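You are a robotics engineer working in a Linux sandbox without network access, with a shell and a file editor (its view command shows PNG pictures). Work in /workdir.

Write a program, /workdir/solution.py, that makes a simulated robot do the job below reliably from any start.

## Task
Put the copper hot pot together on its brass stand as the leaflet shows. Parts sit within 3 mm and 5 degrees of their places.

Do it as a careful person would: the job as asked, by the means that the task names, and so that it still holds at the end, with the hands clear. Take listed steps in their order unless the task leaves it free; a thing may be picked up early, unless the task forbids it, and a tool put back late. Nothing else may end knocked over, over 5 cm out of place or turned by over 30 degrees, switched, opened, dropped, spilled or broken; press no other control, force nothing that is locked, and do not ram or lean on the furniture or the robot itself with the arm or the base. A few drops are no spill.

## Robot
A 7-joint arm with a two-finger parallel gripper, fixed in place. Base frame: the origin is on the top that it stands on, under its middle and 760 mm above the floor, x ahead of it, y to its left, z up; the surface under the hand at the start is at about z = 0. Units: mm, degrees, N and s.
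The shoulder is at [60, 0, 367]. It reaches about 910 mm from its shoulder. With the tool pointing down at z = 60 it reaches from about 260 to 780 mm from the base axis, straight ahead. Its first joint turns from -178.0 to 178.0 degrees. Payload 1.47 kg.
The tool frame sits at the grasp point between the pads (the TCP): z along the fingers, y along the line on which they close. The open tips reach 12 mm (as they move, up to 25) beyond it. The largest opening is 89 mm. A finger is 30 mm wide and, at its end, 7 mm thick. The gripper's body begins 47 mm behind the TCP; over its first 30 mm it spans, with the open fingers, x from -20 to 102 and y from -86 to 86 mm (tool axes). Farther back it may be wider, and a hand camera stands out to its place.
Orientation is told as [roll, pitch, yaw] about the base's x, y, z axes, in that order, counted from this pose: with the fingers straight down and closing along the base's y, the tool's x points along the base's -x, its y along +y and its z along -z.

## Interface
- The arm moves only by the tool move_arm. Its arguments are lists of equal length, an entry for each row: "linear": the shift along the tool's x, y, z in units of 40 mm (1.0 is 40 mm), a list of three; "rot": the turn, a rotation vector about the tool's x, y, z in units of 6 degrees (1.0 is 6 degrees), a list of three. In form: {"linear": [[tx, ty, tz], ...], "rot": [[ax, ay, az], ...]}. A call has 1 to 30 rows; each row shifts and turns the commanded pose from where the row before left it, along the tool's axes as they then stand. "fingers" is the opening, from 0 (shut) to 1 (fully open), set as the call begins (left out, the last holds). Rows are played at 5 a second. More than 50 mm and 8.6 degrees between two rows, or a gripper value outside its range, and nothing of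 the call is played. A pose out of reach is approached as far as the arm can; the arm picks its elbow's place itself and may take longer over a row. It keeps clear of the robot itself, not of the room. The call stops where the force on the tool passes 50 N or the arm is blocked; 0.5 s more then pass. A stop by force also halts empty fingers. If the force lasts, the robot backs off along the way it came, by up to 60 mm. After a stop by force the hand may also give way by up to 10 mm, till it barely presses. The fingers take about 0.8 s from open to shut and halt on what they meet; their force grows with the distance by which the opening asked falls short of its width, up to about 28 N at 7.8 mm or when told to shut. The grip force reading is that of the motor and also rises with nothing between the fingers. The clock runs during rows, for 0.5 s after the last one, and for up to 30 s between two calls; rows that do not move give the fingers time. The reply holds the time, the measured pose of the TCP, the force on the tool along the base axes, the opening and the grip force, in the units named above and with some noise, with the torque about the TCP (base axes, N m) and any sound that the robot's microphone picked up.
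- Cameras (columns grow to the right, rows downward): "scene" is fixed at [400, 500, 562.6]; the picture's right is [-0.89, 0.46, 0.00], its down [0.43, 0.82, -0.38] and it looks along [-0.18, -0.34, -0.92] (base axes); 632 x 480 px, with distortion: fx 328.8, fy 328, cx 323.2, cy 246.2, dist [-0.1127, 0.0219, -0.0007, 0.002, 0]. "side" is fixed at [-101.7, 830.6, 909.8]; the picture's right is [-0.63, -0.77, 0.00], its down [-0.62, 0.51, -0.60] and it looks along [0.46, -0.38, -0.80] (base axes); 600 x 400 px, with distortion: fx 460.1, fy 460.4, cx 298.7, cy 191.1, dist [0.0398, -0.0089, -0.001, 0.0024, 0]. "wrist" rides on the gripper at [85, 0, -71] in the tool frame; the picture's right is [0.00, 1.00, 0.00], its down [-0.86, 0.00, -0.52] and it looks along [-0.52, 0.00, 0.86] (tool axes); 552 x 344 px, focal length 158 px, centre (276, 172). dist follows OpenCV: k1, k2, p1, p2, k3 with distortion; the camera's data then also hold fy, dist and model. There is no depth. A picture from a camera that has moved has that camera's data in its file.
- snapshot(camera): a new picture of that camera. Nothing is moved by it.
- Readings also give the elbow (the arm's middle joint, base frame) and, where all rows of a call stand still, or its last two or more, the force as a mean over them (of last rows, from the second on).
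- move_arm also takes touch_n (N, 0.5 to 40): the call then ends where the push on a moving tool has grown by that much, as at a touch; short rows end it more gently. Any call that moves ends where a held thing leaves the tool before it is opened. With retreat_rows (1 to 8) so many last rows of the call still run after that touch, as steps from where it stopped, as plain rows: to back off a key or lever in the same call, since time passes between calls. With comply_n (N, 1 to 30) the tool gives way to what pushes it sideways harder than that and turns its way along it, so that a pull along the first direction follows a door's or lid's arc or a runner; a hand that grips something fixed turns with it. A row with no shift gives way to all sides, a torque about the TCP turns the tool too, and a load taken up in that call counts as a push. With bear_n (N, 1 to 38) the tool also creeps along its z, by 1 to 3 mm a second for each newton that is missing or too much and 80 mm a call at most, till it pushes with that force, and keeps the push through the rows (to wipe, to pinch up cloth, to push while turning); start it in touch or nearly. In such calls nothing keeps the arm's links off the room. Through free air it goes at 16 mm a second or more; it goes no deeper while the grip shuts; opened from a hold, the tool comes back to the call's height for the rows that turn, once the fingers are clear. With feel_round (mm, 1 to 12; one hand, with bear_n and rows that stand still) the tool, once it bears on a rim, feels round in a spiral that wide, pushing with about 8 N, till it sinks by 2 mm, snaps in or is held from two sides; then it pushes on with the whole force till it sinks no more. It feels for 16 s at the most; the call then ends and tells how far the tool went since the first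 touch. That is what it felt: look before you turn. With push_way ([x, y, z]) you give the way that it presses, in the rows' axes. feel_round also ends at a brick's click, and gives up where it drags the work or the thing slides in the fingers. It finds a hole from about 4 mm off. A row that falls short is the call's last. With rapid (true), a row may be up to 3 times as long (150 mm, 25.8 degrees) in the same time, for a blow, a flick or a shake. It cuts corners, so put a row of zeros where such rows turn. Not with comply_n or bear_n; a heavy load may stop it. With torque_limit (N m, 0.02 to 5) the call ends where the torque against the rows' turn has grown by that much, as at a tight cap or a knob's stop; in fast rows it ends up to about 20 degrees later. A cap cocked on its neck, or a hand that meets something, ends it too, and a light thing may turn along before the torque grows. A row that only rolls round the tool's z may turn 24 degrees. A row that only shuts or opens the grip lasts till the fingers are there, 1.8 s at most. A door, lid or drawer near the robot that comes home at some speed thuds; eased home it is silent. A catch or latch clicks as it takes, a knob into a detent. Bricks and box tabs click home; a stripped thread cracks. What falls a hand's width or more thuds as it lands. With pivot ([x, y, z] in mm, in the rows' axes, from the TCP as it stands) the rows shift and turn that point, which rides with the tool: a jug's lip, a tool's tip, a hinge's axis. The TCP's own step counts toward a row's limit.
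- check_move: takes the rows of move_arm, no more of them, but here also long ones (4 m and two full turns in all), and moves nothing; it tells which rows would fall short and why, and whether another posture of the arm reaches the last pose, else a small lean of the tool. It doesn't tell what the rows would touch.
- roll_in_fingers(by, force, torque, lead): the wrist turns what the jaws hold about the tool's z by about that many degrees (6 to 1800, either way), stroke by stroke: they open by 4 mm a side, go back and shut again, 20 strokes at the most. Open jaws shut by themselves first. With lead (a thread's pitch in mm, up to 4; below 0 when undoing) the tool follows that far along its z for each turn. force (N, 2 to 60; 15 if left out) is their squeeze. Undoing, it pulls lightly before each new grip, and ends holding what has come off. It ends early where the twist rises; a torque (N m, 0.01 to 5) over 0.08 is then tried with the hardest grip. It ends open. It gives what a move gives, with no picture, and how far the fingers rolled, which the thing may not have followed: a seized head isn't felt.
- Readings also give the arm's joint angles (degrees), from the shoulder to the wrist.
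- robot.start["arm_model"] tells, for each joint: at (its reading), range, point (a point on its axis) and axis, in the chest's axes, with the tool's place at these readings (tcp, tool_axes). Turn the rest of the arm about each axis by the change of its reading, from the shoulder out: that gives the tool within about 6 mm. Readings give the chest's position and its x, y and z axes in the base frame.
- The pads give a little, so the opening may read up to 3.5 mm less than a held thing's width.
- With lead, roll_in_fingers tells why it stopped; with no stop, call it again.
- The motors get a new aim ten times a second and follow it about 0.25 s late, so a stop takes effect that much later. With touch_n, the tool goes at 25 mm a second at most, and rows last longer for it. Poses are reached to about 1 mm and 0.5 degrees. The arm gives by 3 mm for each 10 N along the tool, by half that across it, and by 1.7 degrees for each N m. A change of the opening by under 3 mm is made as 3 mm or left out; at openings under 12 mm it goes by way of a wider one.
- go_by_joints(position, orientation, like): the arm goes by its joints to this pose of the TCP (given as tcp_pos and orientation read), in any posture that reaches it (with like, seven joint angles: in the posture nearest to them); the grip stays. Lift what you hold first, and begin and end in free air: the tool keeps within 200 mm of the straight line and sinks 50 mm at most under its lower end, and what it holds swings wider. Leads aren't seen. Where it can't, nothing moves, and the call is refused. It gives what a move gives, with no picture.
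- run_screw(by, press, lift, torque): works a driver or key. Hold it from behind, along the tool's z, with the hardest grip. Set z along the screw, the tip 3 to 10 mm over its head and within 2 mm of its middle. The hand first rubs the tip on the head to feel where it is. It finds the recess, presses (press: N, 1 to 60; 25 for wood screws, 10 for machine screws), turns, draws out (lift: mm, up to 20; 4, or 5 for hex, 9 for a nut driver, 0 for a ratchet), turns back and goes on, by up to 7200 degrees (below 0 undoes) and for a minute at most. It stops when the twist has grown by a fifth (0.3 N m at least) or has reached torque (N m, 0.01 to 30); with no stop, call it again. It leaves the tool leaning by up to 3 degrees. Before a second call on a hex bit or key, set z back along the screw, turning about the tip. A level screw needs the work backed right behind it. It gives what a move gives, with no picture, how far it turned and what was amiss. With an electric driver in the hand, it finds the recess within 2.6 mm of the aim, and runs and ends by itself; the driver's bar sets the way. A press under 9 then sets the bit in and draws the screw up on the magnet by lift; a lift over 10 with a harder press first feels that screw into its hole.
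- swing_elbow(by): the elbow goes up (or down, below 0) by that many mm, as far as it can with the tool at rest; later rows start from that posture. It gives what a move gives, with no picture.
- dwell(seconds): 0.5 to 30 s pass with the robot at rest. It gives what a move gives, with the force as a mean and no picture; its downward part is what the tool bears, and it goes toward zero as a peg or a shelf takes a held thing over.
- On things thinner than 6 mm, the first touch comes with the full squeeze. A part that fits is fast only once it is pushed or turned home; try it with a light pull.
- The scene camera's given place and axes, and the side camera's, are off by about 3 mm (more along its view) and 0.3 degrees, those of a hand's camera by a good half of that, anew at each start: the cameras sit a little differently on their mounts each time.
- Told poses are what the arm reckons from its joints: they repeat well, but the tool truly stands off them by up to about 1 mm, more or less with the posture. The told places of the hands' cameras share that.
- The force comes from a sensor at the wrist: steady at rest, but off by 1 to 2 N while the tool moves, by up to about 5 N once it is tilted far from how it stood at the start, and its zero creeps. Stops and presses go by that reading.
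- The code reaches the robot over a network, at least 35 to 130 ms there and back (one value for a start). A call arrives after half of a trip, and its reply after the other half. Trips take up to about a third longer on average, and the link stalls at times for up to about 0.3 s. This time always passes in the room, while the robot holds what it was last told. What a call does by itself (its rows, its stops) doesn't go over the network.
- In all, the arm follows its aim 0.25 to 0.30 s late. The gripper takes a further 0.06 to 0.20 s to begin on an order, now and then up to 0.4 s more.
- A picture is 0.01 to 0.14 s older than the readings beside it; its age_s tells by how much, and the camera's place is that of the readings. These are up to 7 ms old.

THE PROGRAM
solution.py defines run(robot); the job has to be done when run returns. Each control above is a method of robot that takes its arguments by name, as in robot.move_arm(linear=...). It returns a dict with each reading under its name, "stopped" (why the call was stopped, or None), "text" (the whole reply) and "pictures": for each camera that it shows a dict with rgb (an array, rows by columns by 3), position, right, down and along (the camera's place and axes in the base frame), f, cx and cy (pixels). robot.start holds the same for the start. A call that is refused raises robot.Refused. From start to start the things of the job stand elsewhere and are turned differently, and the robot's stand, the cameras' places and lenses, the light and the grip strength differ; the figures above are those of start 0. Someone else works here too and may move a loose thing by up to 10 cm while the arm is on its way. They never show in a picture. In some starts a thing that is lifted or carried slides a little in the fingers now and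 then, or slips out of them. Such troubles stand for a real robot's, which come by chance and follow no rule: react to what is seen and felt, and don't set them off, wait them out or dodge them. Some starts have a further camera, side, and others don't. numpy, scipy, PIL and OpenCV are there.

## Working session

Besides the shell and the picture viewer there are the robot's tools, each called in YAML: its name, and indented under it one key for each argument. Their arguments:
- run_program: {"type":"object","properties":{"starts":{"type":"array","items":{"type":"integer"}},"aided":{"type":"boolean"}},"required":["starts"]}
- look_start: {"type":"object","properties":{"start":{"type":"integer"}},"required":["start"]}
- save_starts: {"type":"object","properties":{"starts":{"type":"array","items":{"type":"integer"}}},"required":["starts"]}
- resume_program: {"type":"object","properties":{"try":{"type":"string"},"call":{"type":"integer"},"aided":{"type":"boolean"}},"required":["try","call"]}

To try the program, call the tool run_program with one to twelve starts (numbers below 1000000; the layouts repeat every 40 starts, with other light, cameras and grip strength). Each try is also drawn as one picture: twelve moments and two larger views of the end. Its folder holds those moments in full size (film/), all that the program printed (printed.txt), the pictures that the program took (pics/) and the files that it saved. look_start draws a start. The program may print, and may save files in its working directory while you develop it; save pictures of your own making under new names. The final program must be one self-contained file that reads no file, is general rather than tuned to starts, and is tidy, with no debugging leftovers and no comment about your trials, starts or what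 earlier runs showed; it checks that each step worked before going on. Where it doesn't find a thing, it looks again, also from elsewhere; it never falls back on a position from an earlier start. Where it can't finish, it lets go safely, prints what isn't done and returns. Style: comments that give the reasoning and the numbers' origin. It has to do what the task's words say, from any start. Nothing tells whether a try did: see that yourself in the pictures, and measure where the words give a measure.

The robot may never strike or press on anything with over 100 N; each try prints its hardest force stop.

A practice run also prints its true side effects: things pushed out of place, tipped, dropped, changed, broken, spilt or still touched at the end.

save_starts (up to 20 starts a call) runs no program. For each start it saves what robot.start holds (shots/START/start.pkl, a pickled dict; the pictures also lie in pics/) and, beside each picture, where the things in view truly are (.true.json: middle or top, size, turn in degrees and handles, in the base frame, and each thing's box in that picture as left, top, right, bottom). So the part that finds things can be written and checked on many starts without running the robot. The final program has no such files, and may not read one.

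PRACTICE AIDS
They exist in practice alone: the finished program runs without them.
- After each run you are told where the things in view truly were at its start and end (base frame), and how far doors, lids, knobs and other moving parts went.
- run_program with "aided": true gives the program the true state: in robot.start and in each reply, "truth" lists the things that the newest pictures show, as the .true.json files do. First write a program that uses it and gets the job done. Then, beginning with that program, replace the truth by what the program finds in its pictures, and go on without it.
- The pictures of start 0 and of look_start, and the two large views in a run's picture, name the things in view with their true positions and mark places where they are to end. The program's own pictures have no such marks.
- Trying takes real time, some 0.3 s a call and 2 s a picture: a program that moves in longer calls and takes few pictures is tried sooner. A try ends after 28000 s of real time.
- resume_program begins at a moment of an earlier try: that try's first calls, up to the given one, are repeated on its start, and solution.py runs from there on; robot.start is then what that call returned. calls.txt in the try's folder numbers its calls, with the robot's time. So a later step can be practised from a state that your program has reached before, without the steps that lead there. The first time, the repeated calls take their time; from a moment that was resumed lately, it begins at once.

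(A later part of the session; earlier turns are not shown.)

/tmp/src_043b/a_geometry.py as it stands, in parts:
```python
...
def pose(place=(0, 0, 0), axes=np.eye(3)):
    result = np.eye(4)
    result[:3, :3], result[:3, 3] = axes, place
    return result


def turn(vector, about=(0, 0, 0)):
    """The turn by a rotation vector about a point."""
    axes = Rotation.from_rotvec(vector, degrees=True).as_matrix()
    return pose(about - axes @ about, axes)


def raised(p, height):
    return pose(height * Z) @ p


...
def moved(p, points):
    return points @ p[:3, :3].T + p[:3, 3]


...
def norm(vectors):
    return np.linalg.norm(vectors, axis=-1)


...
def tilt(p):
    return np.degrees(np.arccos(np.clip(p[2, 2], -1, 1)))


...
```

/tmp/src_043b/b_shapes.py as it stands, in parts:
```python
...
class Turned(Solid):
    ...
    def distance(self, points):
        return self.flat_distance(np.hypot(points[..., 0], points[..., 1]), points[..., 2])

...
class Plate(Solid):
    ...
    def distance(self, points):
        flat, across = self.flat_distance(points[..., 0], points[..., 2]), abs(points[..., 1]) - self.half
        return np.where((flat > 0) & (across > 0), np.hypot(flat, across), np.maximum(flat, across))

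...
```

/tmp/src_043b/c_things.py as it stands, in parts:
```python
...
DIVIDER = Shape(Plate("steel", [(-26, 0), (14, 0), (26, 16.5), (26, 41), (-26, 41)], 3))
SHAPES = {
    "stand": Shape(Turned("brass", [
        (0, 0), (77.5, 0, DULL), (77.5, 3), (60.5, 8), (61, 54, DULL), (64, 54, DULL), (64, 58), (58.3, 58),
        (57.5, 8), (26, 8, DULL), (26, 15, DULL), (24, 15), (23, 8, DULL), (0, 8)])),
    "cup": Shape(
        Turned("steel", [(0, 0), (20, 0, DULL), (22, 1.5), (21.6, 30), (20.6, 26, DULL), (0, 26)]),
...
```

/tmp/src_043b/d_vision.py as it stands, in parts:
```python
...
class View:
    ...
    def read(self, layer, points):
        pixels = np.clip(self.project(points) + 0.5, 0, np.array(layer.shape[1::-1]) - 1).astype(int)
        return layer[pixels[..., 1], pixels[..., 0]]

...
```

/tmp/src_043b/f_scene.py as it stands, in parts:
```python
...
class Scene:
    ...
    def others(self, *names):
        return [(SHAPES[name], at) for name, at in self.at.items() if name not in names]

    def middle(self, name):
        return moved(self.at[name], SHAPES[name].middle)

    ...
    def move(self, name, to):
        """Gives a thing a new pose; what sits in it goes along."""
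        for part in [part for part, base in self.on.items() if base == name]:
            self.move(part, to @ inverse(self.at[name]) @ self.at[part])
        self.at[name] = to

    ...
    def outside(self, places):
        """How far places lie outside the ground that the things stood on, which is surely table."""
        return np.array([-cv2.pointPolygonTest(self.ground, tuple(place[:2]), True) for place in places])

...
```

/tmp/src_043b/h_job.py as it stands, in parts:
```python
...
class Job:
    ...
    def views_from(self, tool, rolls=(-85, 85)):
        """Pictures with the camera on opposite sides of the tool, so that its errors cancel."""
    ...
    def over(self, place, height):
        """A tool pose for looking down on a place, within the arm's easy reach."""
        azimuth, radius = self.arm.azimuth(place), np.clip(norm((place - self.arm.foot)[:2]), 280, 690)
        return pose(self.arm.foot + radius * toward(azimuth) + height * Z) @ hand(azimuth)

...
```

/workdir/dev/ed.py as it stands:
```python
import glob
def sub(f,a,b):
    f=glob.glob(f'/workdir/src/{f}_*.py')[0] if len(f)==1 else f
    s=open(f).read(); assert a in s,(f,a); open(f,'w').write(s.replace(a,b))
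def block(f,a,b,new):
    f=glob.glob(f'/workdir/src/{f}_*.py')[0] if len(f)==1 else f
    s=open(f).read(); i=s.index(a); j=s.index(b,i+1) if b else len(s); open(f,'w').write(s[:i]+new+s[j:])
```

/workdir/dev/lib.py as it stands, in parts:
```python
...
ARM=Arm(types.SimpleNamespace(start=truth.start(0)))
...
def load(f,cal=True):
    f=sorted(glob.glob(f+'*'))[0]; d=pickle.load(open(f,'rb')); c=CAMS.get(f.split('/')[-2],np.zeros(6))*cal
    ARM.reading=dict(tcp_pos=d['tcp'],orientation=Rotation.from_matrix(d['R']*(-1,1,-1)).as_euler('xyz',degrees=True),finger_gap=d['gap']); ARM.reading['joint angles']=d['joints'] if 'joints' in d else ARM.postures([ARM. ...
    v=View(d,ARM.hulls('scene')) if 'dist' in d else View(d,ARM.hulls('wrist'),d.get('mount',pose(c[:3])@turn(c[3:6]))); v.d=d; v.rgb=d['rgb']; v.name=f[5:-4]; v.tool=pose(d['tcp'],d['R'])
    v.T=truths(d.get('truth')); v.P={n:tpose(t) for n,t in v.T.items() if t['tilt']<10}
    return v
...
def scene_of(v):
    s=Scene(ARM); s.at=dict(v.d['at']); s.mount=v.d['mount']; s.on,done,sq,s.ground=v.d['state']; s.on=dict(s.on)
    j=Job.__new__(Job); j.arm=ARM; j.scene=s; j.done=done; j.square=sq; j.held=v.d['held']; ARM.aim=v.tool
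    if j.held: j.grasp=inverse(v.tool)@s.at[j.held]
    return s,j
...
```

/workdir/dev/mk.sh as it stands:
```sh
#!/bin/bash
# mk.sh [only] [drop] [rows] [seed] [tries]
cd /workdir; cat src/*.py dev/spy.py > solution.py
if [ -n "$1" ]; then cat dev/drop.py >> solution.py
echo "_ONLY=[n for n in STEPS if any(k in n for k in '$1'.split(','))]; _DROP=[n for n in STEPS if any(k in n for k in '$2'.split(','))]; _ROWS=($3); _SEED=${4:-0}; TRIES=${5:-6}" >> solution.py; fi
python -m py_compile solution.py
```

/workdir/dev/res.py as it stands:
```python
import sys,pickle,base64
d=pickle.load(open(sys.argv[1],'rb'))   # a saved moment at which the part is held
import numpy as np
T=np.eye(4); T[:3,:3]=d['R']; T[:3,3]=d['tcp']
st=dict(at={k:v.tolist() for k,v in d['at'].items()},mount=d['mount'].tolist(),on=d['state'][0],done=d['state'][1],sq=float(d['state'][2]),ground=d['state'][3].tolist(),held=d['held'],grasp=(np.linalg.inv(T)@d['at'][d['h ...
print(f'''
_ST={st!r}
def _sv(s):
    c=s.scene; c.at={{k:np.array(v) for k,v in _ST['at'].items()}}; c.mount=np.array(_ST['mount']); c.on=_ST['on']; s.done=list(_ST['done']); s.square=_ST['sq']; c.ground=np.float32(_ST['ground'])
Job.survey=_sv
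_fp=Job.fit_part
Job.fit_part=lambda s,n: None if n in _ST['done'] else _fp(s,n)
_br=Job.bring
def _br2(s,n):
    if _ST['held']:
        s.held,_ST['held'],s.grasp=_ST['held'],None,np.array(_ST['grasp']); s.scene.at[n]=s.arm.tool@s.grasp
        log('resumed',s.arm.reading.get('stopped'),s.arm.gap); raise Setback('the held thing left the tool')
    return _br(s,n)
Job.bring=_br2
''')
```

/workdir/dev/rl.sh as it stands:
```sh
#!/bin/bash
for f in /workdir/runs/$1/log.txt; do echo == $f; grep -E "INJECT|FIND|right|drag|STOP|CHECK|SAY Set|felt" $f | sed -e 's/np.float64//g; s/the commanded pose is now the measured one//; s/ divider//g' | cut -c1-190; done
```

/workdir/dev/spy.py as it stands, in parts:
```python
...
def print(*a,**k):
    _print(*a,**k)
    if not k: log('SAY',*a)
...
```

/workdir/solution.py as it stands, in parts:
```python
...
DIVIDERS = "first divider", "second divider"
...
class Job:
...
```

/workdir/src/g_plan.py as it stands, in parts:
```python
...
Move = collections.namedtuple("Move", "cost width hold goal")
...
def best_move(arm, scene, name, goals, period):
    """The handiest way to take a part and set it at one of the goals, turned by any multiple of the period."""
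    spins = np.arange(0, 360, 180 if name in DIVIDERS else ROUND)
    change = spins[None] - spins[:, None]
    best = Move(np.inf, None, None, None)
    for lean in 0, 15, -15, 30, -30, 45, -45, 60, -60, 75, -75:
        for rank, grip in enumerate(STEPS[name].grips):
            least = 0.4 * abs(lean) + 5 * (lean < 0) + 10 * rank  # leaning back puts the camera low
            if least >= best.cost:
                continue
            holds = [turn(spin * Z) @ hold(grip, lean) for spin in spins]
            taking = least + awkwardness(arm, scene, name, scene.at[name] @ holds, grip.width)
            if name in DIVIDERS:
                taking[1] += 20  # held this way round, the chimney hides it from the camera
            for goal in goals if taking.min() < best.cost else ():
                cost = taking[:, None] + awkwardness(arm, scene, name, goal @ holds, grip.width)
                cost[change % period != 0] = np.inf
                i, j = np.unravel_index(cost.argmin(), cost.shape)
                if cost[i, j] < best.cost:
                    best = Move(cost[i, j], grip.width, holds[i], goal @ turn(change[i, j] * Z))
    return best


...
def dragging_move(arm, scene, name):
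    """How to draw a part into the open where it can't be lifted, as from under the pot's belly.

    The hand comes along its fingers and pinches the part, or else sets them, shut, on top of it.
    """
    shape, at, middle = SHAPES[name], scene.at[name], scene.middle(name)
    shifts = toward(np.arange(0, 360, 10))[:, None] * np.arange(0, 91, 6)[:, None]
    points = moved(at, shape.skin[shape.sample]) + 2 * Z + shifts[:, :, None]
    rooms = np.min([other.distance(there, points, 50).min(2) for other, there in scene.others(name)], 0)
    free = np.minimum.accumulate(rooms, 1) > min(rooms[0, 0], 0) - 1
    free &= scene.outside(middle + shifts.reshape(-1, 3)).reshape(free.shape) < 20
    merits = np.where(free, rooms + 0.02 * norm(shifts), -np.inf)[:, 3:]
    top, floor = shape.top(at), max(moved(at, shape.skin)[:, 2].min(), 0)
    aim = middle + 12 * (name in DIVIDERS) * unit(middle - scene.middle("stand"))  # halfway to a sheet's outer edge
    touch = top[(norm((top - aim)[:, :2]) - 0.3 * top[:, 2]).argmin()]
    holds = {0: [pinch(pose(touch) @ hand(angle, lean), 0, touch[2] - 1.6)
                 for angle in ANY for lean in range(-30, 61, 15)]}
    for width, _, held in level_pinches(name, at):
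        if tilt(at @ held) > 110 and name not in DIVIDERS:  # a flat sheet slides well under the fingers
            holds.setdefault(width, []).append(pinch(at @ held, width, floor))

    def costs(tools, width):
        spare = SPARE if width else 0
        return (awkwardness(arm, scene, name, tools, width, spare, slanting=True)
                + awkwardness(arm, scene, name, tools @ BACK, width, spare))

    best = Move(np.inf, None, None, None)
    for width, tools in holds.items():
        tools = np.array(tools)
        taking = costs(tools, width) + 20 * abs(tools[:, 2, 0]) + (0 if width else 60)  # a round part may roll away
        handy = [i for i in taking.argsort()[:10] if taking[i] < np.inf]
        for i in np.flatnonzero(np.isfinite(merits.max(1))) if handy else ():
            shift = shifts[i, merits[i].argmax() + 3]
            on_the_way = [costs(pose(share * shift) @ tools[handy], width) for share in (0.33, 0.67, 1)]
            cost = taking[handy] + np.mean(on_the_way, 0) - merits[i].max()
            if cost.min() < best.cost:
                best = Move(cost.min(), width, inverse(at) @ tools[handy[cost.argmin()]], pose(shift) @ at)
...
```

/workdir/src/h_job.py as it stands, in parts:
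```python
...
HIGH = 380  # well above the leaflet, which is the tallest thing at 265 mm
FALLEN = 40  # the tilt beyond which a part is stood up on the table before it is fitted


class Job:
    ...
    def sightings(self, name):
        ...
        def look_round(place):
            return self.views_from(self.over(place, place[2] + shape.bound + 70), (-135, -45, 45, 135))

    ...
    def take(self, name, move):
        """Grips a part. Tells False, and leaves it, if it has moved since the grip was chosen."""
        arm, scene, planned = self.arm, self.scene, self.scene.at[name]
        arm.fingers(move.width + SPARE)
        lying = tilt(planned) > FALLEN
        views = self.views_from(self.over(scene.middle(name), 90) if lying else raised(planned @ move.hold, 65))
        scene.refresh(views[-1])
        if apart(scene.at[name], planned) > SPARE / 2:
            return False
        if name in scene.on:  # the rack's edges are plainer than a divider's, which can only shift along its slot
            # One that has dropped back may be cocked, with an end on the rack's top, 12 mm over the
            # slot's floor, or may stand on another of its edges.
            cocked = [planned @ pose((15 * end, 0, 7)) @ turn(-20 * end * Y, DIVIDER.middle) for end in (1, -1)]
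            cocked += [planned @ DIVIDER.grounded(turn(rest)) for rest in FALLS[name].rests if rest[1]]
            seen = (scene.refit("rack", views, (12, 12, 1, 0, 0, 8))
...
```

```bash
cd /workdir && python - <<'E'
exec(open('dev/ed.py').read())
sub('g','''    free = np.minimum.accumulate(rooms, 1) > min(rooms[0, 0], 0) - 1
    free &= scene.outside(middle + shifts.reshape(-1, 3)).reshape(free.shape) < 20
    merits = np.where(free, rooms + 0.02 * norm(shifts), -np.inf)[:, 3:]
    top, floor = shape.top(at), max(moved(at, shape.skin)[:, 2].min(), 0)
''','''    top, floor, best = shape.top(at), max(moved(at, shape.skin)[:, 2].min(), 0), Move(np.inf, None, None, None)
    if rooms[0, 0] < -4 or floor > 22:  # from a slot it would draw the rack along; from above the rack it would fall
        return best
    free = np.minimum.accumulate(rooms, 1) > min(rooms[0, 0], 0) - 1
    free &= scene.outside(middle + shifts.reshape(-1, 3)).reshape(free.shape) < 20
    merits = np.where(free, rooms + 0.02 * norm(shifts), -np.inf)[:, 3:]
''')
sub('g','''    best = Move(np.inf, None, None, None)
    for width, tools in holds.items():
''','''    for width, tools in holds.items():
''')
sub('h','''FALLEN = 40  # the tilt beyond which a part is stood up on the table before it is fitted
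''','''FALLEN = 40  # the tilt beyond which a part is stood up on the table before it is fitted
ALL_ROUND = -135, -45, 45, 135  # rolls of the camera for a fallen part, so that no sheet is seen only edge on
''')
sub('h','''shape.bound + 70), (-135, -45, 45, 135))''','''shape.bound + 70), ALL_ROUND)''')
sub('h','''        views = self.views_from(self.over(scene.middle(name), 90) if lying else raised(planned @ move.hold, 65))
''','''        views = (self.views_from(self.over(scene.middle(name), 90), ALL_ROUND) if lying
                 else self.views_from(raised(planned @ move.hold, 65)))
''')
E
cat > /tmp/r44.py <<'E'
exec(open('/workdir/dev/lib.py').read())
for f,n in (('runs/044_start12/v_008','first divider'),('runs/044_start12/v_006','first divider'),('runs/043_start5/v_048','first divider')):
    v=load(f); s,j=scene_of(v); shape,at=SHAPES[n],s.at[n]
    print(f,round(tilt(at)),min(o.distance(t,moved(at, shape.skin[shape.sample]) + 2 * Z).min() for o,t in s.others(n)).round(1),dragging_move(ARM,s,n).cost)
v=load('runs/044_start12/v_006'); s,j=scene_of(v); n='first divider'; planned=s.at[n]
for at in [planned @ pose((15 * end, 0, 7)) @ turn(-20 * end * Y, DIVIDER.middle) for end in (1, -1)]:
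    print('cocked',min(o.distance(t,moved(at, DIVIDER.skin[DIVIDER.sample]) + 2 * Z).min() for o,t in s.others(n)).round(1),min(o.distance(t,moved(at, DIVIDER.skin)).min() for o,t in s.others(n)).round(1))
E
python /tmp/r44.py; grep -n "def press" -A14 src/e_arm.py
```

```text
runs/044_start12/v_008 55 -9.0 inf
runs/044_start12/v_006 0 -8.0 inf
runs/043_start5/v_048 90 2.9 54.26413803495323
cocked -8.5 -9.0
cocked -6.5 -8.5
123:    def press(self, poses, force, **options):
124-        """Pushes straight down, at first at rest so that the force builds up, and then through the poses."""
125-        poses = [self.tool] * 8 + few(poses[::-1], 21)[::-1]  # one call, as the next would undo its creep
126-        self.play(poses, bear_n=force, push_way=(-self.tool[2, :3]).tolist(), **options)
127-
128-    def fingers(self, gap):
129-        self.play([self.tool], fingers=min(gap / OPEN, 1))
130-
131-    def raise_elbow(self):
132-        """The elbow drifts to one side as the hand turns, but the plans count on it being at its highest."""
133-        if norm(self.links(self.postures([self.tool])[0])[1][0, 3] - self.reading["elbow"]) > 50:
134-            with contextlib.suppress(self.robot.Refused):
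135-                self.reading = self.robot.swing_elbow(by=200)
136-
137-    def swing_to(self, goal):
```

```bash
cd /workdir && bash dev/mk.sh && python dev/res.py runs/043_start12/v_019*.pkl >> solution.py && cat >> solution.py <<'E'
_fp3=Job.fit_part
Job.fit_part=lambda s,n:_fp3(s,n) if n in DIVIDERS else None
TRIES=8
E
python -m py_compile solution.py
```

```text
(no output)
```

resume_program:
  try: "043_start12"
  call: 80
  aided: true

```text
start 12: the program ran to its end; ended at 466 s after 133 calls; force stops 0; side effects: none; picture: runs/045_start12/film.png
truly, at the start (base frame, mm): steel fuel cup middle [680.0, 228.0, 15.0], turned 61.0 degrees; black flame ring middle [746.0, 152.0, 10.0], turned 58.0 degrees; copper chimney pot middle [749.0, -109.0, 56.0], turned 93.0 degrees; steel divider middle [579.0, 272.0, 27.0], turned -62.0 degrees; steel divider middle [537.0, 249.0, 27.0], turned 118.0 degrees; copper ring lid middle [331.0, 290.0, 19.0], turned 126.0 degrees; brass flue middle [494.0, 358.0, 33.0], turned 23.0 degrees; damper cap middle [411.0, 461.0, 15.0], turned 104.0 degrees; divider rack middle [558.0, 260.0, 9.0], turned 118.0 degrees
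truly, at the end (base frame, mm): steel fuel cup middle [680.0, 228.0, 15.0], turned 61.0 degrees; black flame ring middle [746.0, 152.0, 10.0], turned 58.0 degrees; copper chimney pot middle [600.0, 113.0, 106.0], turned 130.0 degrees; steel divider middle [568.0, 152.0, 83.0], turned 130.0 degrees; steel divider middle [632.0, 74.0, 83.0], turned -50.0 degrees; copper ring lid middle [331.0, 290.0, 19.0], turned 126.0 degrees; brass flue middle [494.0, 358.0, 33.0], turned 23.0 degrees; damper cap middle [411.0, 461.0, 15.0], turned 104.0 degrees; brass burner stand middle [601.0, 112.0, 29.0], turned 130.0 degrees; divider rack middle [556.0, 259.0, 9.0], turned 118.0 degrees; leaflet middle [406.0, -222.0, 133.0], turned 146.0 degrees
Setback with the first divider: the held thing left the tool.
The hot pot is put together.
```

```bash
cd /workdir && bash dev/mk.sh "cup,ring,pot,divider,lid,flue,cap" "ring,divider,cap" "4,11" 6 12 && tail -1 solution.py
```

```text
_ONLY=[n for n in STEPS if any(k in n for k in 'cup,ring,pot,divider,lid,flue,cap'.split(','))]; _DROP=[n for n in STEPS if any(k in n for k in 'ring,divider,cap'.split(','))]; _ROWS=(4,11); _SEED=6; TRIES=12
```

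run_program:
  starts: [3,9,14,17,20,25,31,38]
  aided: true

```text
start 3: the program ran to its end; ended at 4674 s after 1625 calls; force stops 0; side effects: none; picture: runs/046_start3/film.png
truly, at the start (base frame, mm): steel fuel cup middle [674.0, 105.0, 15.0], turned -19.0 degrees; black flame ring middle [627.0, -57.0, 10.0], turned 65.0 degrees; copper chimney pot middle [692.0, -201.0, 56.0], turned 131.0 degrees; steel divider middle [515.0, 232.0, 27.0], turned -29.0 degrees; steel divider middle [492.0, 190.0, 27.0], turned 151.0 degrees; copper ring lid middle [260.0, 167.0, 19.0], turned -45.0 degrees; brass flue middle [404.0, 288.0, 33.0], turned 118.0 degrees; damper cap middle [617.0, 149.0, 15.0], turned -137.0 degrees; brass burner stand middle [530.0, 41.0, 29.0], turned 130.0 degrees; leaflet middle [372.0, -281.0, 133.0], turned 123.0 degrees; divider rack middle [504.0, 211.0, 9.0], turned 151.0 degrees
truly, at the end (base frame, mm): steel fuel cup middle [531.0, 41.0, 23.0], turned -23.0 degrees; black flame ring middle [463.0, -67.0, 10.0], turned -36.0 degrees; copper chimney pot middle [531.0, 41.0, 106.0], turned 131.0 degrees; steel divider middle [564.0, 4.0, 83.0], turned -49.0 degrees; steel divider middle [519.0, -169.0, 21.0], turned -103.0 degrees; copper ring lid middle [532.0, 41.0, 123.0], turned -49.0 degrees; brass flue middle [532.0, 41.0, 183.0], turned 83.0 degrees; damper cap middle [531.0, 40.0, 223.0], turned 84.0 degrees; brass burner stand middle [530.0, 41.0, 29.0], turned 130.0 degrees; divider rack middle [495.0, 219.0, 9.0], turned 148.0 degrees; leaflet middle [367.0, -286.0, 133.0], turned 122.0 degrees
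Setback with the ring: the held thing left the tool.
Setback with the ring: the held thing left the tool.
Setback with the ring: the held thing left the tool.
FAILED the ring isn't in its place after 12 tries
The pot has moved by 81 mm.
Setback with the first divider: the held thing left the tool.
Setback with the first divider: the held thing left the tool.
Setback with the first divider: the held thing left the tool.
Setback with the first divider: the held thing left the tool.
Setback with the first divider: the held thing left the tool.
FAILED the first divider isn't in its place after 12 tries
Setback with the second divider: the held thing left the tool.
The ring has moved by 21 mm.
The rack has moved by 13 mm.
Setback with the cap: the held thing left the tool.
The ring has moved by 36 mm.
Setback with the cap: the held thing left the tool.
Setback with the cap: the held thing left the tool.
The hot pot is put together.

start 9: the program ran to its end; ended at 1384 s after 552 calls; force stops 0; side effects: none; picture: runs/046_start9/film.png
truly, at the start (base frame, mm): steel fuel cup middle [589.0, -310.0, 15.0], turned 157.0 degrees; black flame ring middle [561.0, -463.0, 10.0], turned -85.0 degrees; copper chimney pot middle [398.0, -557.0, 56.0], turned 87.0 degrees; steel divider middle [612.0, -165.0, 27.0], turned -90.0 degrees; steel divider middle [564.0, -164.0, 27.0], turned 90.0 degrees; copper ring lid middle [403.0, -13.0, 19.0], turned 99.0 degrees; brass flue middle [350.0, -163.0, 33.0], turned 47.0 degrees; damper cap middle [635.0, -3.0, 15.0], turned 14.0 degrees; leaflet middle [109.0, -456.0, 133.0], turned 101.0 degrees; brass burner stand middle [454.0, -296.0, 29.0], turned 85.0 degrees
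truly, at the end (base frame, mm): steel fuel cup middle [455.0, -296.0, 23.0], turned 153.0 degrees; black flame ring middle [455.0, -296.0, 40.0], turned -6.0 degrees; copper chimney pot middle [455.0, -296.0, 106.0], turned 85.0 degrees; steel divider middle [460.0, -246.0, 83.0], turned 85.0 degrees; steel divider middle [451.0, -345.0, 83.0], turned -95.0 degrees; copper ring lid middle [456.0, -297.0, 123.0], turned 85.0 degrees; brass flue middle [456.0, -296.0, 183.0], turned 11.0 degrees; damper cap middle [456.0, -295.0, 223.0], turned 69.0 degrees; brass burner stand middle [454.0, -296.0, 29.0], turned 85.0 degrees; divider rack middle [589.0, -162.0, 9.0], turned 87.0 degrees
Setback with the ring: the held thing left the tool.
Setback with the first divider: the held thing left the tool.
Setback with the second divider: the held thing left the tool.
The lid has slid by 4 mm in the fingers.
Setback with the cap: the held thing left the tool.
The hot pot is put together.

start 14: the program ran to its end; ended at 1385 s after 524 calls; force stops 0; side effects: none; picture: runs/046_start14/film.png
truly, at the start (base frame, mm): steel fuel cup middle [519.0, -516.0, 15.0], turned 157.0 degrees; black flame ring middle [211.0, -391.0, 10.0], turned -5.0 degrees; copper chimney pot middle [333.0, -620.0, 56.0], turned -158.0 degrees; steel divider middle [470.0, -135.0, 27.0], turned -113.0 degrees; steel divider middle [426.0, -117.0, 27.0], turned 67.0 degrees; copper ring lid middle [270.0, -107.0, 19.0], turned -158.0 degrees; brass flue middle [550.0, -293.0, 33.0], turned 108.0 degrees; damper cap middle [462.0, 35.0, 15.0], turned 11.0 degrees; divider rack middle [448.0, -126.0, 9.0], turned 67.0 degrees; brass burner stand middle [404.0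, -346.0, 29.0], turned 85.0 degrees
truly, at the end (base frame, mm): steel fuel cup middle [405.0, -345.0, 23.0], turned 152.0 degrees; black flame ring middle [405.0, -346.0, 40.0], turned -101.0 degrees; copper chimney pot middle [405.0, -346.0, 106.0], turned -95.0 degrees; steel divider middle [409.0, -297.0, 83.0], turned 85.0 degrees; steel divider middle [400.0, -397.0, 83.0], turned -95.0 degrees; copper ring lid middle [405.0, -348.0, 123.0], turned -95.0 degrees; brass flue middle [405.0, -346.0, 183.0], turned 42.0 degrees; damper cap middle [406.0, -346.0, 223.0], turned -40.0 degrees; brass burner stand middle [404.0, -346.0, 29.0], turned 85.0 degrees; divider rack middle [449.0, -126.0, 9.0], turned 67.0 degrees
Setback with the ring: the held thing left the tool.
The ring has slid by 2 mm in the fingers.
The pot has slid by 1 mm in the fingers.
Setback with the first divider: the held thing left the tool.
Setback with the second divider: the held thing left the tool.
Setback with the second divider: the held thing left the tool.
Setback with the second divider: the held thing left the tool.
Setback with the cap: the held thing left the tool.
The hot pot is put together.

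start 17: the program ran to its end; ended at 1557 s after 581 calls; force stops 0; side effects: none; picture: runs/046_start17/film.png
truly, at the start (base frame, mm): steel fuel cup middle [603.0, -244.0, 15.0], turned 87.0 degrees; black flame ring middle [590.0, -437.0, 10.0], turned -166.0 degrees; copper chimney pot middle [409.0, -551.0, 56.0], turned 37.0 degrees; steel divider middle [609.0, -142.0, 27.0], turned -92.0 degrees; steel divider middle [561.0, -140.0, 27.0], turned 88.0 degrees; copper ring lid middle [363.0, -43.0, 19.0], turned 37.0 degrees; brass flue middle [527.0, -3.0, 33.0], turned 80.0 degrees; damper cap middle [631.0, 8.0, 15.0], turned -174.0 degrees; leaflet middle [154.0, -437.0, 133.0], turned 92.0 degrees; brass burner stand middle [454.0, -296.0, 29.0], turned 85.0 degrees
truly, at the end (base frame, mm): steel fuel cup middle [455.0, -296.0, 23.0], turned 82.0 degrees; black flame ring middle [455.0, -297.0, 40.0], turned -125.0 degrees; copper chimney pot middle [454.0, -295.0, 106.0], turned 85.0 degrees; steel divider middle [458.0, -246.0, 83.0], turned 85.0 degrees; steel divider middle [449.0, -345.0, 83.0], turned -94.0 degrees; copper ring lid middle [453.0, -295.0, 123.0], turned 85.0 degrees; brass flue middle [454.0, -296.0, 183.0], turned 44.0 degrees; damper cap middle [454.0, -296.0, 223.0], turned -179.0 degrees; brass burner stand middle [454.0, -296.0, 29.0], turned 85.0 degrees; divider rack middle [582.0, -140.0, 9.0], turned 87.0 degrees; leaflet middle [154.0, -437.0, 133.0], turned 92.0 degrees
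Setback with the ring: the held thing left the tool.
Setback with the first divider: the held thing left the tool.
Setback with the first divider: the held thing left the tool.
Setback with the first divider: the fingers shut to 0.0 mm on the first divider.
Setback with the second divider: the held thing left the tool.
The lid has slid by 5 mm in the fingers.
Setback with the cap: the held thing left the tool.
The hot pot is put together.

start 20: the program ran to its end; ended at 1910 s after 705 calls; force stops 0; side effects: none; picture: runs/046_start20/film.png
truly, at the start (base frame, mm): steel fuel cup middle [747.0, 168.0, 15.0], turned -164.0 degrees; black flame ring middle [820.0, 15.0, 10.0], turned 9.0 degrees; copper chimney pot middle [704.0, -99.0, 56.0], turned -142.0 degrees; steel divider middle [671.0, 286.0, 27.0], turned -69.0 degrees; steel divider middle [626.0, 269.0, 27.0], turned 111.0 degrees; copper ring lid middle [412.0, 229.0, 19.0], turned 113.0 degrees; brass flue middle [446.0, 515.0, 33.0], turned -117.0 degrees; damper cap middle [540.0, 403.0, 15.0], turned 118.0 degrees; leaflet middle [385.0, -197.0, 133.0], turned 141.0 degrees
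truly, at the end (base frame, mm): steel fuel cup middle [601.0, 112.0, 23.0], turned -154.0 degrees; black flame ring middle [601.0, 112.0, 40.0], turned -35.0 degrees; copper chimney pot middle [600.0, 113.0, 106.0], turned -51.0 degrees; steel divider middle [568.0, 152.0, 83.0], turned 129.0 degrees; steel divider middle [632.0, 75.0, 83.0], turned -51.0 degrees; copper ring lid middle [601.0, 113.0, 123.0], turned 129.0 degrees; brass flue middle [601.0, 113.0, 183.0], turned -171.0 degrees; damper cap middle [601.0, 113.0, 223.0], turned 93.0 degrees; brass burner stand middle [601.0, 112.0, 29.0], turned 130.0 degrees; divider rack middle [648.0, 277.0, 9.0], turned 113.0 degrees
Setback with the ring: the held thing left the tool.
Setback with the first divider: the held thing left the tool.
Setback with the second divider: the held thing left the tool.
Setback with the cap: the held thing left the tool.
The hot pot is put together.

start 25: the program ran to its end; ended at 1262 s after 475 calls; force stops 0; side effects: none; picture: runs/046_start25/film.png
truly, at the start (base frame, mm): steel fuel cup middle [632.0, 137.0, 15.0], turned 127.0 degrees; black flame ring middle [585.0, -115.0, 10.0], turned 16.0 degrees; copper chimney pot middle [721.0, -215.0, 56.0], turned 51.0 degrees; steel divider middle [494.0, 227.0, 27.0], turned -68.0 degrees; steel divider middle [449.0, 209.0, 27.0], turned 112.0 degrees; copper ring lid middle [301.0, 144.0, 19.0], turned 141.0 degrees; brass flue middle [357.0, 355.0, 33.0], turned 39.0 degrees; damper cap middle [418.0, 433.0, 15.0], turned 80.0 degrees; divider rack middle [471.0, 218.0, 9.0], turned 112.0 degrees
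truly, at the end (base frame, mm): steel fuel cup middle [531.0, 42.0, 23.0], turned 123.0 degrees; black flame ring middle [531.0, 42.0, 40.0], turned 52.0 degrees; copper chimney pot middle [530.0, 42.0, 106.0], turned 130.0 degrees; steel divider middle [498.0, 80.0, 83.0], turned 130.0 degrees; steel divider middle [561.0, 4.0, 83.0], turned -50.0 degrees; copper ring lid middle [530.0, 42.0, 123.0], turned 129.0 degrees; brass flue middle [530.0, 41.0, 183.0], turned 4.0 degrees; damper cap middle [529.0, 41.0, 223.0], turned 44.0 degrees; brass burner stand middle [530.0, 41.0, 29.0], turned 130.0 degrees; divider rack middle [469.0, 217.0, 9.0], turned 113.0 degrees; leaflet middle [387.0, -271.0, 133.0], turned 134.0 degrees
The ring has moved by 71 mm.
Setback with the ring: the held thing left the tool.
Setback with the first divider: the held thing left the tool.
Setback with the second divider: the held thing left the tool.
Setback with the cap: the held thing left the tool.
The hot pot is put together.

start 31: the program ran to its end; ended at 1751 s after 653 calls; force stops 0; side effects: none; picture: runs/046_start31/film.png
truly, at the start (base frame, mm): steel fuel cup middle [492.0, 31.0, 15.0], turned 10.0 degrees; black flame ring middle [633.0, 275.0, 10.0], turned -75.0 degrees; copper chimney pot middle [666.0, -22.0, 56.0], turned 122.0 degrees; steel divider middle [559.0, 375.0, 27.0], turned -47.0 degrees; steel divider middle [524.0, 342.0, 27.0], turned 133.0 degrees; copper ring lid middle [264.0, 310.0, 19.0], turned -45.0 degrees; brass flue middle [328.0, 429.0, 33.0], turned 22.0 degrees; damper cap middle [403.0, 517.0, 15.0], turned -131.0 degrees; divider rack middle [541.0, 359.0, 9.0], turned 133.0 degrees; brass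 burner stand middle [530.0, 183.0, 29.0], turned 130.0 degrees
truly, at the end (base frame, mm): steel fuel cup middle [531.0, 183.0, 23.0], turned 35.0 degrees; black flame ring middle [532.0, 183.0, 40.0], turned -96.0 degrees; copper chimney pot middle [531.0, 182.0, 106.0], turned 130.0 degrees; steel divider middle [498.0, 221.0, 83.0], turned 130.0 degrees; steel divider middle [562.0, 144.0, 83.0], turned -50.0 degrees; copper ring lid middle [531.0, 182.0, 123.0], turned -50.0 degrees; brass flue middle [531.0, 182.0, 183.0], turned -11.0 degrees; damper cap middle [532.0, 182.0, 223.0], turned -148.0 degrees; brass burner stand middle [530.0, 183.0, 29.0], turned 130.0 degrees; divider rack middle [540.0, 360.0, 9.0], turned 132.0 degrees; leaflet middle [422.0, -124.0, 133.0], turned 134.0 degrees
Setback with the ring: the held thing left the tool.
The ring has slid by 3 mm in the fingers.
Setback with the first divider: the held thing left the tool.
Setback with the second divider: the held thing left the tool.
Setback with the second divider: the held thing left the tool.
The flue has slid by 1 mm in the fingers.
Setback with the cap: the held thing left the tool.
The hot pot is put together.

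start 38: the program ran to its end; ended at 2068 s after 723 calls; force stops 0; side effects: none; picture: runs/046_start38/film.png
truly, at the start (base frame, mm): steel fuel cup middle [351.0, 326.0, 15.0], turned 11.0 degrees; black flame ring middle [533.0, 597.0, 10.0], turned -97.0 degrees; copper chimney pot middle [618.0, 436.0, 56.0], turned -78.0 degrees; steel divider middle [245.0, 681.0, 27.0], turned -14.0 degrees; steel divider middle [233.0, 634.0, 27.0], turned 166.0 degrees; copper ring lid middle [50.0, 474.0, 19.0], turned -148.0 degrees; brass flue middle [215.0, 395.0, 33.0], turned 25.0 degrees; damper cap middle [98.0, 671.0, 15.0], turned -76.0 degrees; leaflet middle [471.0, 133.0, 133.0], turned 172.0 degrees
truly, at the end (base frame, mm): steel fuel cup middle [325.0, 495.0, 23.0], turned 27.0 degrees; black flame ring middle [325.0, 495.0, 40.0], turned -89.0 degrees; copper chimney pot middle [325.0, 493.0, 106.0], turned -5.0 degrees; steel divider middle [331.0, 603.0, 2.0], turned -13.0 degrees; steel divider middle [319.0, 456.0, 82.0], turned -41.0 degrees; copper ring lid middle [326.0, 493.0, 123.0], turned 174.0 degrees; brass flue middle [325.0, 494.0, 183.0], turned 6.0 degrees; damper cap middle [325.0, 494.0, 223.0], turned -112.0 degrees; brass burner stand middle [325.0, 494.0, 29.0], turned -179.0 degrees; divider rack middle [239.0, 657.0, 9.0], turned 166.0 degrees
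Setback with the ring: the held thing left the tool.
The stand has moved by 23 mm.
The pot has slid by 7 mm in the fingers.
Setback with the first divider: the held thing left the tool.
Setback with the first divider: the hand can't get at the first divider.
Setback with the first divider: the hand can't get at the first divider.
Setback with the first divider: the hand can't get at the first divider.
Setback with the first divider: the hand can't get at the first divider.
Setback with the first divider: the hand can't get at the first divider.
Setback with the first divider: the hand can't get at the first divider.
Setback with the first divider: the hand can't get at the first divider.
Setback with the first divider: the hand can't get at the first divider.
Setback with the first divider: the hand can't get at the first divider.
Setback with the first divider: the hand can't get at the first divider.
Setback with the first divider: the hand can't get at the first divider.
FAILED the first divider isn't in its place after 12 tries
Setback with the second divider: the held thing left the tool.
Setback with the second divider: the held thing left the tool.
Setback with the second divider: the hand can't get at the second divider.
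Setback with the second divider: the hand can't get at the second divider.
Setback with the second divider: the hand can't get at the second divider.
Setback with the second divider: the hand can't get at the second divider.
Setback with the second divider: the hand can't get at the second divider.
Setback with the second divider: the hand can't get at the second divider.
Setback with the second divider: the hand can't get at the second divider.
Setback with the second divider: the hand can't get at the second divider.
Setback with the second divider: the hand can't get at the second divider.
FAILED the second divider isn't in its place after 12 tries
Setback with the flue: the held thing left the tool.
Setback with the cap: the held thing left the tool.
The hot pot is put together.
```

```bash
cd /workdir; grep -v "search\|refit\|  grasp" runs/046_start3/log.txt | sed 's/np.float64//g' | cut -c1-175 | sed -n 8,100p
```

```text
[019 t136 c58] take ring True q 0.49 gap 51.2 [0.1, -0.4, 0.5]
[019 t136 c61] INJECT ring 6 11 [542.8, 29.8, 111.5]
[019 t140 c61] SAY Setback with the ring: the held thing left the tool.
[023 t166 c74] FIND ring [621.2 -48.3  20. ] yaw 0.6 tilt 180.0 true-bel [-1.4  1.  -0. ] tilt 180 yaw -104 cpu 12
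[025 t185 c78] right ring 55.8 ((0.0), (0.0), [[-0.0, 30.0, 9.0], [-0.0, 37.0, 26.0]], '[664.9 -40.   20. ] yaw -14.4 tilt 180.0')
[030 t252 c95] take ring True q 0.68 gap 51.6 [-0.6, -0.5, 0.3]
[030 t257 c98] lower ring -0.3 [-0.1, -0.3, 0.5] True gap 51.6 off [0.3 0.2]
[034 t288 c112] FIND ring [665.1 -40.3  19.4] yaw -14.4 tilt 180.0 true-bel [-0.2  1.3 -0.6] tilt 180 yaw -119 cpu 11
[034 t288 c112] right ring 44.0 ((38.0), (52.0), [[-29.0, 81.0, -42.0], [-58.0, 68.0, 138.0]], '[662.3  89.7  25.9] yaw -165.0 tilt 90.0')
[039 t357 c130] take ring True q 0.69 gap 51.6 [0.0, -1.4, -1.1]
[039 t368 c135] lower ring -0.0 [0.1, -2.7, -0.8] True gap 51.6 off [ 0.1 -1.1]
[043 t402 c150] FIND ring [692.   45.4  20. ] yaw 0.3 tilt 180.0 true-bel [-0.6  0.9  0. ] tilt 180 yaw 116 cpu 13
[043 t402 c150] right ring 41.5 ((52.0), (38.0), [[-49.0, 81.0, 132.0], [23.0, 65.0, 19.0]], '[ 474.9 -108.7   26. ] yaw 30.0 tilt 90.0')
[048 t472 c171] take ring True q 0.7 gap 51.2 [0.8, -2.5, -1.8]
[048 t486 c180] lower ring -1.2 [-0.4, 1.5, 0.2] True gap 51.2 off [ 0.2 -0.3]
[052 t517 c194] FIND ring [454.4 -73.6  20. ] yaw 0.3 tilt 180.0 true-bel [-0.7  0.1  0. ] tilt 180 yaw 147 cpu 16
[052 t517 c194] right ring 44.8 ((38.0), (53.0), [[17.0, 64.0, 13.0], [33.0, 77.0, -159.0]], '[ 472.5 -109.7   26. ] yaw -165.0 tilt 90.0')
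[057 t584 c212] take ring True q 0.71 gap 50.4 [-0.8, 1.3, 2.5]
[057 t597 c218] lower ring -0.4 [-0.5, 1.2, -0.1] True gap 50.4 off [-0.3  0.7]
[061 t623 c231] FIND ring [456.4 -60.8  20. ] yaw 0.1 tilt 180.0 true-bel [-0.6  1.3 -0. ] tilt 180 yaw -55 cpu 15
[061 t623 c231] right ring 45.1 ((38.0), (53.0), [[27.0, 59.0, 18.0], [33.0, 77.0, -159.0]], '[ 472.5 -109.7   26. ] yaw -165.0 tilt 90.0')
[066 t689 c248] take ring True q 0.7 gap 51.2 [-0.1, 1.2, 0.0]
[066 t699 c252] lower ring 0.5 [-0.2, 1.4, -0.2] True gap 51.2 off [0.2 0.5]
[070 t726 c266] FIND ring [454.4 -65.3  20. ] yaw 0.4 tilt 180.0 true-bel [-1.  1.  0.] tilt 180 yaw 127 cpu 16
[070 t726 c266] right ring 45.1 ((38.0), (53.0), [[26.0, 59.0, 18.0], [33.0, 77.0, -159.0]], '[ 472.5 -109.7   26. ] yaw -165.0 tilt 90.0')
[075 t792 c283] take ring True q 0.71 gap 51.2 [-0.1, 1.2, 0.2]
[075 t799 c286] STOP stopped in row 1: the held thing left the tool; the commanded pose is now the measured one [475.8, -119.9, 52.8] [-0.6, 1.5, -0.6]
[075 t799 c286] SAY Setback with the ring: the held thing left the tool.
[079 t824 c299] FIND ring [463.7 -61.   20. ] yaw -0.2 tilt 180.0 true-bel [-0.3  0.6  0. ] tilt 180 yaw -47 cpu 15
[081 t851 c304] right ring 45.2 ((38.0), (52.0), [[27.0, 60.0, 19.0], [33.0, 77.0, -159.0]], '[ 472.5 -109.7   26. ] yaw -165.0 tilt 90.0')
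[086 t919 c322] take ring True q 0.7 gap 50.0 [-0.4, 0.8, -0.1]
[086 t930 c326] lower ring -0.0 [-0.5, 1.6, 0.4] True gap 50.0 off [-0.2  0.1]
[090 t956 c339] FIND ring [458.1 -62.5  20. ] yaw 0.0 tilt 180.0 true-bel [-0.2  1.2 -0. ] tilt 180 yaw 127 cpu 15
[090 t956 c339] right ring 45.1 ((37.0), (52.0), [[27.0, 59.0, 19.0], [33.0, 77.0, -159.0]], '[ 472.5 -109.7   26. ] yaw -165.0 tilt 90.0')
[095 t1021 c355] take ring True q 0.71 gap 51.2 [-0.3, 1.4, 0.0]
[095 t1031 c359] lower ring 0.0 [-0.3, 1.6, 0.4] True gap 51.2 off [ 0.1 -0.2]
[099 t1057 c372] FIND ring [455.8 -65.5  20. ] yaw 0.0 tilt 180.0 true-bel [-0.9  0.4  0. ] tilt 180 yaw -46 cpu 14
[099 t1057 c372] right ring 45.1 ((38.0), (52.0), [[26.0, 59.0, 18.0], [33.0, 77.0, -159.0]], '[ 472.5 -109.7   26. ] yaw -165.0 tilt 90.0')
[104 t1123 c389] take ring True q 0.71 gap 50.0 [-0.7, 0.7, 0.4]
[104 t1134 c393] lower ring -0.5 [-0.7, 1.3, 0.3] True gap 50.0 off [-0.6 -0. ]
[108 t1160 c406] FIND ring [458.3 -62.7  20. ] yaw 0.1 tilt 180.0 true-bel [ 0.1  0.4 -0. ] tilt 180 yaw 125 cpu 15
[108 t1160 c406] right ring 45.1 ((38.0), (52.0), [[27.0, 59.0, 19.0], [33.0, 77.0, -159.0]], '[ 472.5 -109.7   26. ] yaw -165.0 tilt 90.0')
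[113 t1225 c423] take ring True q 0.7 gap 51.2 [-0.3, 1.4, 0.4]
[113 t1233 c426] lower ring 24.5 [0.2, 1.9, 2.3] True gap 47.2 off [19.1  0.2]
[117 t1260 c440] FIND ring [462.3 -72.   20. ] yaw 0.4 tilt 180.0 true-bel [-0.7  1.1 -0. ] tilt 180 yaw -49 cpu 16
[117 t1260 c440] right ring 45.0 ((38.0), (53.0), [[26.0, 60.0, 19.0], [33.0, 77.0, -159.0]], '[ 472.5 -109.7   26. ] yaw -165.0 tilt 90.0')
[122 t1326 c458] take ring True q 0.7 gap 50.8 [0.1, 1.2, 0.2]
[122 t1326 c459] STOP stopped in row 5: the held thing left the tool; the commanded pose is now the measured one [467.6, -85.7, 60.1] [0.1, 1.4, -0.2]
[122 t1328 c459] SAY Setback with the ring: the held thing left the tool.
[122 t1331 c461] SAY FAILED the ring isn't in its place after 12 tries
[122 t1331 c461] move pot 0.0 45.6 ('lean 0', [-14.0, 10.0], '[531.1  41.1  50.2] yaw -49.5 tilt 0.0')
[125 t1345 c469] SAY The pot has moved by 81 mm.
[125 t1345 c469] take pot False q 0.22 gap 61.2 [0.8, -0.3, 0.5]
[125 t1345 c469] move pot 2.4 45.6 ('lean 0', [-21.0, -5.0], '[531.1  41.1  50.2] yaw -49.5 tilt 0.0')
[130 t1378 c481] take pot True q 0.72 gap 46.0 [0.0, -0.2, 1.0]
[131 t1382 c483] HOVER pot true-bel [-0.5  0.4  0.9] tilt 0 yaw 130
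[131 t1388 c485] lower pot 0.6 [0.7, -0.3, -4.7] True gap 46.0 off [0.1 0.1]
[133 t1400 c491] CHECK pot True [ 0.9 -0.2 -0. ] [ 0.  0. -0.] true-bel [-0.3  1.   0.2] tilt 0 yaw 131 -49.5
[133 t1400 c491] move first divider 14.1 3 ('lean 0', [-128.0, 50.0], '[564.5   2.9  62.2] yaw -49.5 tilt 0.0')
[137 t1424 c503] take first divider True q 0.41 gap 2.8 [0.5, -0.5, 0.6]
[137 t1424 c506] INJECT first divider 7 30 [508.9, 150.5, 184.5]
[137 t1428 c506] SAY Setback with the first divider: the held thing left the tool.
[141 t1450 c517] move first divider 13.0 3 ('lean 0', [-128.0, -128.0], '[493.  190.4   7.2] yaw 151.5 tilt 0.0')
[145 t1512 c533] FIND first divider [481.7 169.    2.8] yaw 139.1 tilt 90.5 true-bel [-0.9  1.   0.6] tilt 90 yaw 139 cpu 51
[147 t1524 c537] right first divider inf False
[147 t1524 c537] drag first divider 38.8 ((15.0), array([-50.7, -18.5,   0. ]))
[151 t1587 c554] FIND first divider [435.1 152.7   2. ] yaw 140.4 tilt 90.5 true-bel [-0.9  0.3 -0.2] tilt 90 yaw 140 cpu 1
[151 t1587 c554] right first divider 93.0 ((15.0), (15.0), [[-76.0, 13.0, -49.0], [30.0, 32.0, 58.0]], '[ 539.7 -111.6    1.9] yaw -99.6 tilt 90.5')
[156 t1639 c571] take first divider True q 0.79 gap 40.8 [0.8, -1.0, 0.8]
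[156 t1652 c575] lower first divider 0.1 [0.1, 0.0, 1.2] True gap 40.8 off [ 0.1 -0.2]
[160 t1684 c589] FIND first divider [ 540.8 -113.2    2.4] yaw -99.8 tilt 90.5 true-bel [-0.2  1.   0.2] tilt 90 yaw -100 cpu 1
[160 t1684 c589] right first divider 35.3 ((38.0), (52.0), [[-1.0, 92.0, -2.0], [50.0, 78.0, -135.0]], '[679.9 -10.    0. ] yaw 0.0 tilt 0.0')
[165 t1736 c610] take first divider True q 0.8 gap 52.4 [-0.8, -0.2, 2.1]
[165 t1739 c612] STOP stopped in row 6: the held thing left the tool; the commanded pose is now the measured one [642.1, -64.7, 62.4] [0.1, 0.9, 0.3]
[165 t1740 c612] SAY Setback with the first divider: the held thing left the tool.
[170 t1768 c627] FIND first divider [597.2 -71.8   2.2] yaw -47.2 tilt 90.0 true-bel [-0.7  1.   0.1] tilt 90 yaw -47 cpu 42
[172 t1810 c631] right first divider 72.7 ((23.0), (23.0), [[15.0, 60.0, 27.0], [34.0, 40.0, 45.0]], '[ 539.4 -114.2    1.5] yaw -92.2 tilt 90.0')
[177 t1866 c652] take first divider True q 0.78 gap 40.8 [0.1, 0.7, 0.2]
[177 t1866 c653] STOP stopped in row 18: the held thing left the tool; the commanded pose is now the measured one [559.9, -108.9, 48.4] [0.1, 0.4, 0.5]
[177 t1870 c653] SAY Setback with the first divider: the held thing left the tool.
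[181 t1901 c667] FIND first divider [ 550.5 -106.8    2.2] yaw -78.9 tilt 90.0 true-bel [-0.2  0.6  0.2] tilt 90 yaw -79 cpu 41
[183 t1942 c671] right first divider 68.6 ((15.0), (15.0), [[23.0, 38.0, 46.0], [28.0, 33.0, 54.0]], '[ 539.4 -113.6    1.5] yaw -93.9 tilt 90.0')
[188 t1994 c691] take first divider True q 0.82 gap 40.8 [1.0, 0.0, 2.5]
[188 t1999 c694] lower first divider 1.1 [0.1, -0.1, 0.7] True gap 40.8 off [-0.2 -0.6]
[192 t2031 c709] FIND first divider [ 540.  -113.7    1.9] yaw -93.7 tilt 90.0 true-bel [-0.3 -0.3 -0.1] tilt 90 yaw -94 cpu 1
[192 t2031 c709] right first divider 35.3 ((38.0), (53.0), [[-4.0, 90.0, -6.0], [50.0, 78.0, -135.0]], '[679.9 -10.    0. ] yaw 0.0 tilt 0.0')
[197 t2081 c729] take first divider True q 0.82 gap 52.4 [-1.0, 0.4, 1.7]
[197 t2093 c736] lower first divider 0.8 [-0.6, 1.2, -0.1] True gap 52.4 off [0.3 0.7]
[202 t2120 c751] FIND first divider [680.6  -9.9  -0.3] yaw 0.7 tilt 0.0 true-bel [-0.3  0.5 -0.8] tilt 0 yaw 0 cpu 2
[202 t2120 c751] move first divider 8.0 3 ('lean 0', [-2.0, 50.0], '[564.6   3.   62.5] yaw -49.4 tilt 0.0')
[207 t2146 c764] take first divider True q 0.49 gap 2.8 [0.3, -0.6, 0.5]
[207 t2146 c765] STOP stopped in row 7: the held thing left the tool; the commanded pose is now the measured one [643.0, -6.5, 146.5] [0.1, -0.5, -0.1]
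[207 t2148 c765] SAY Setback with the first divider: the held thing left the tool.
```

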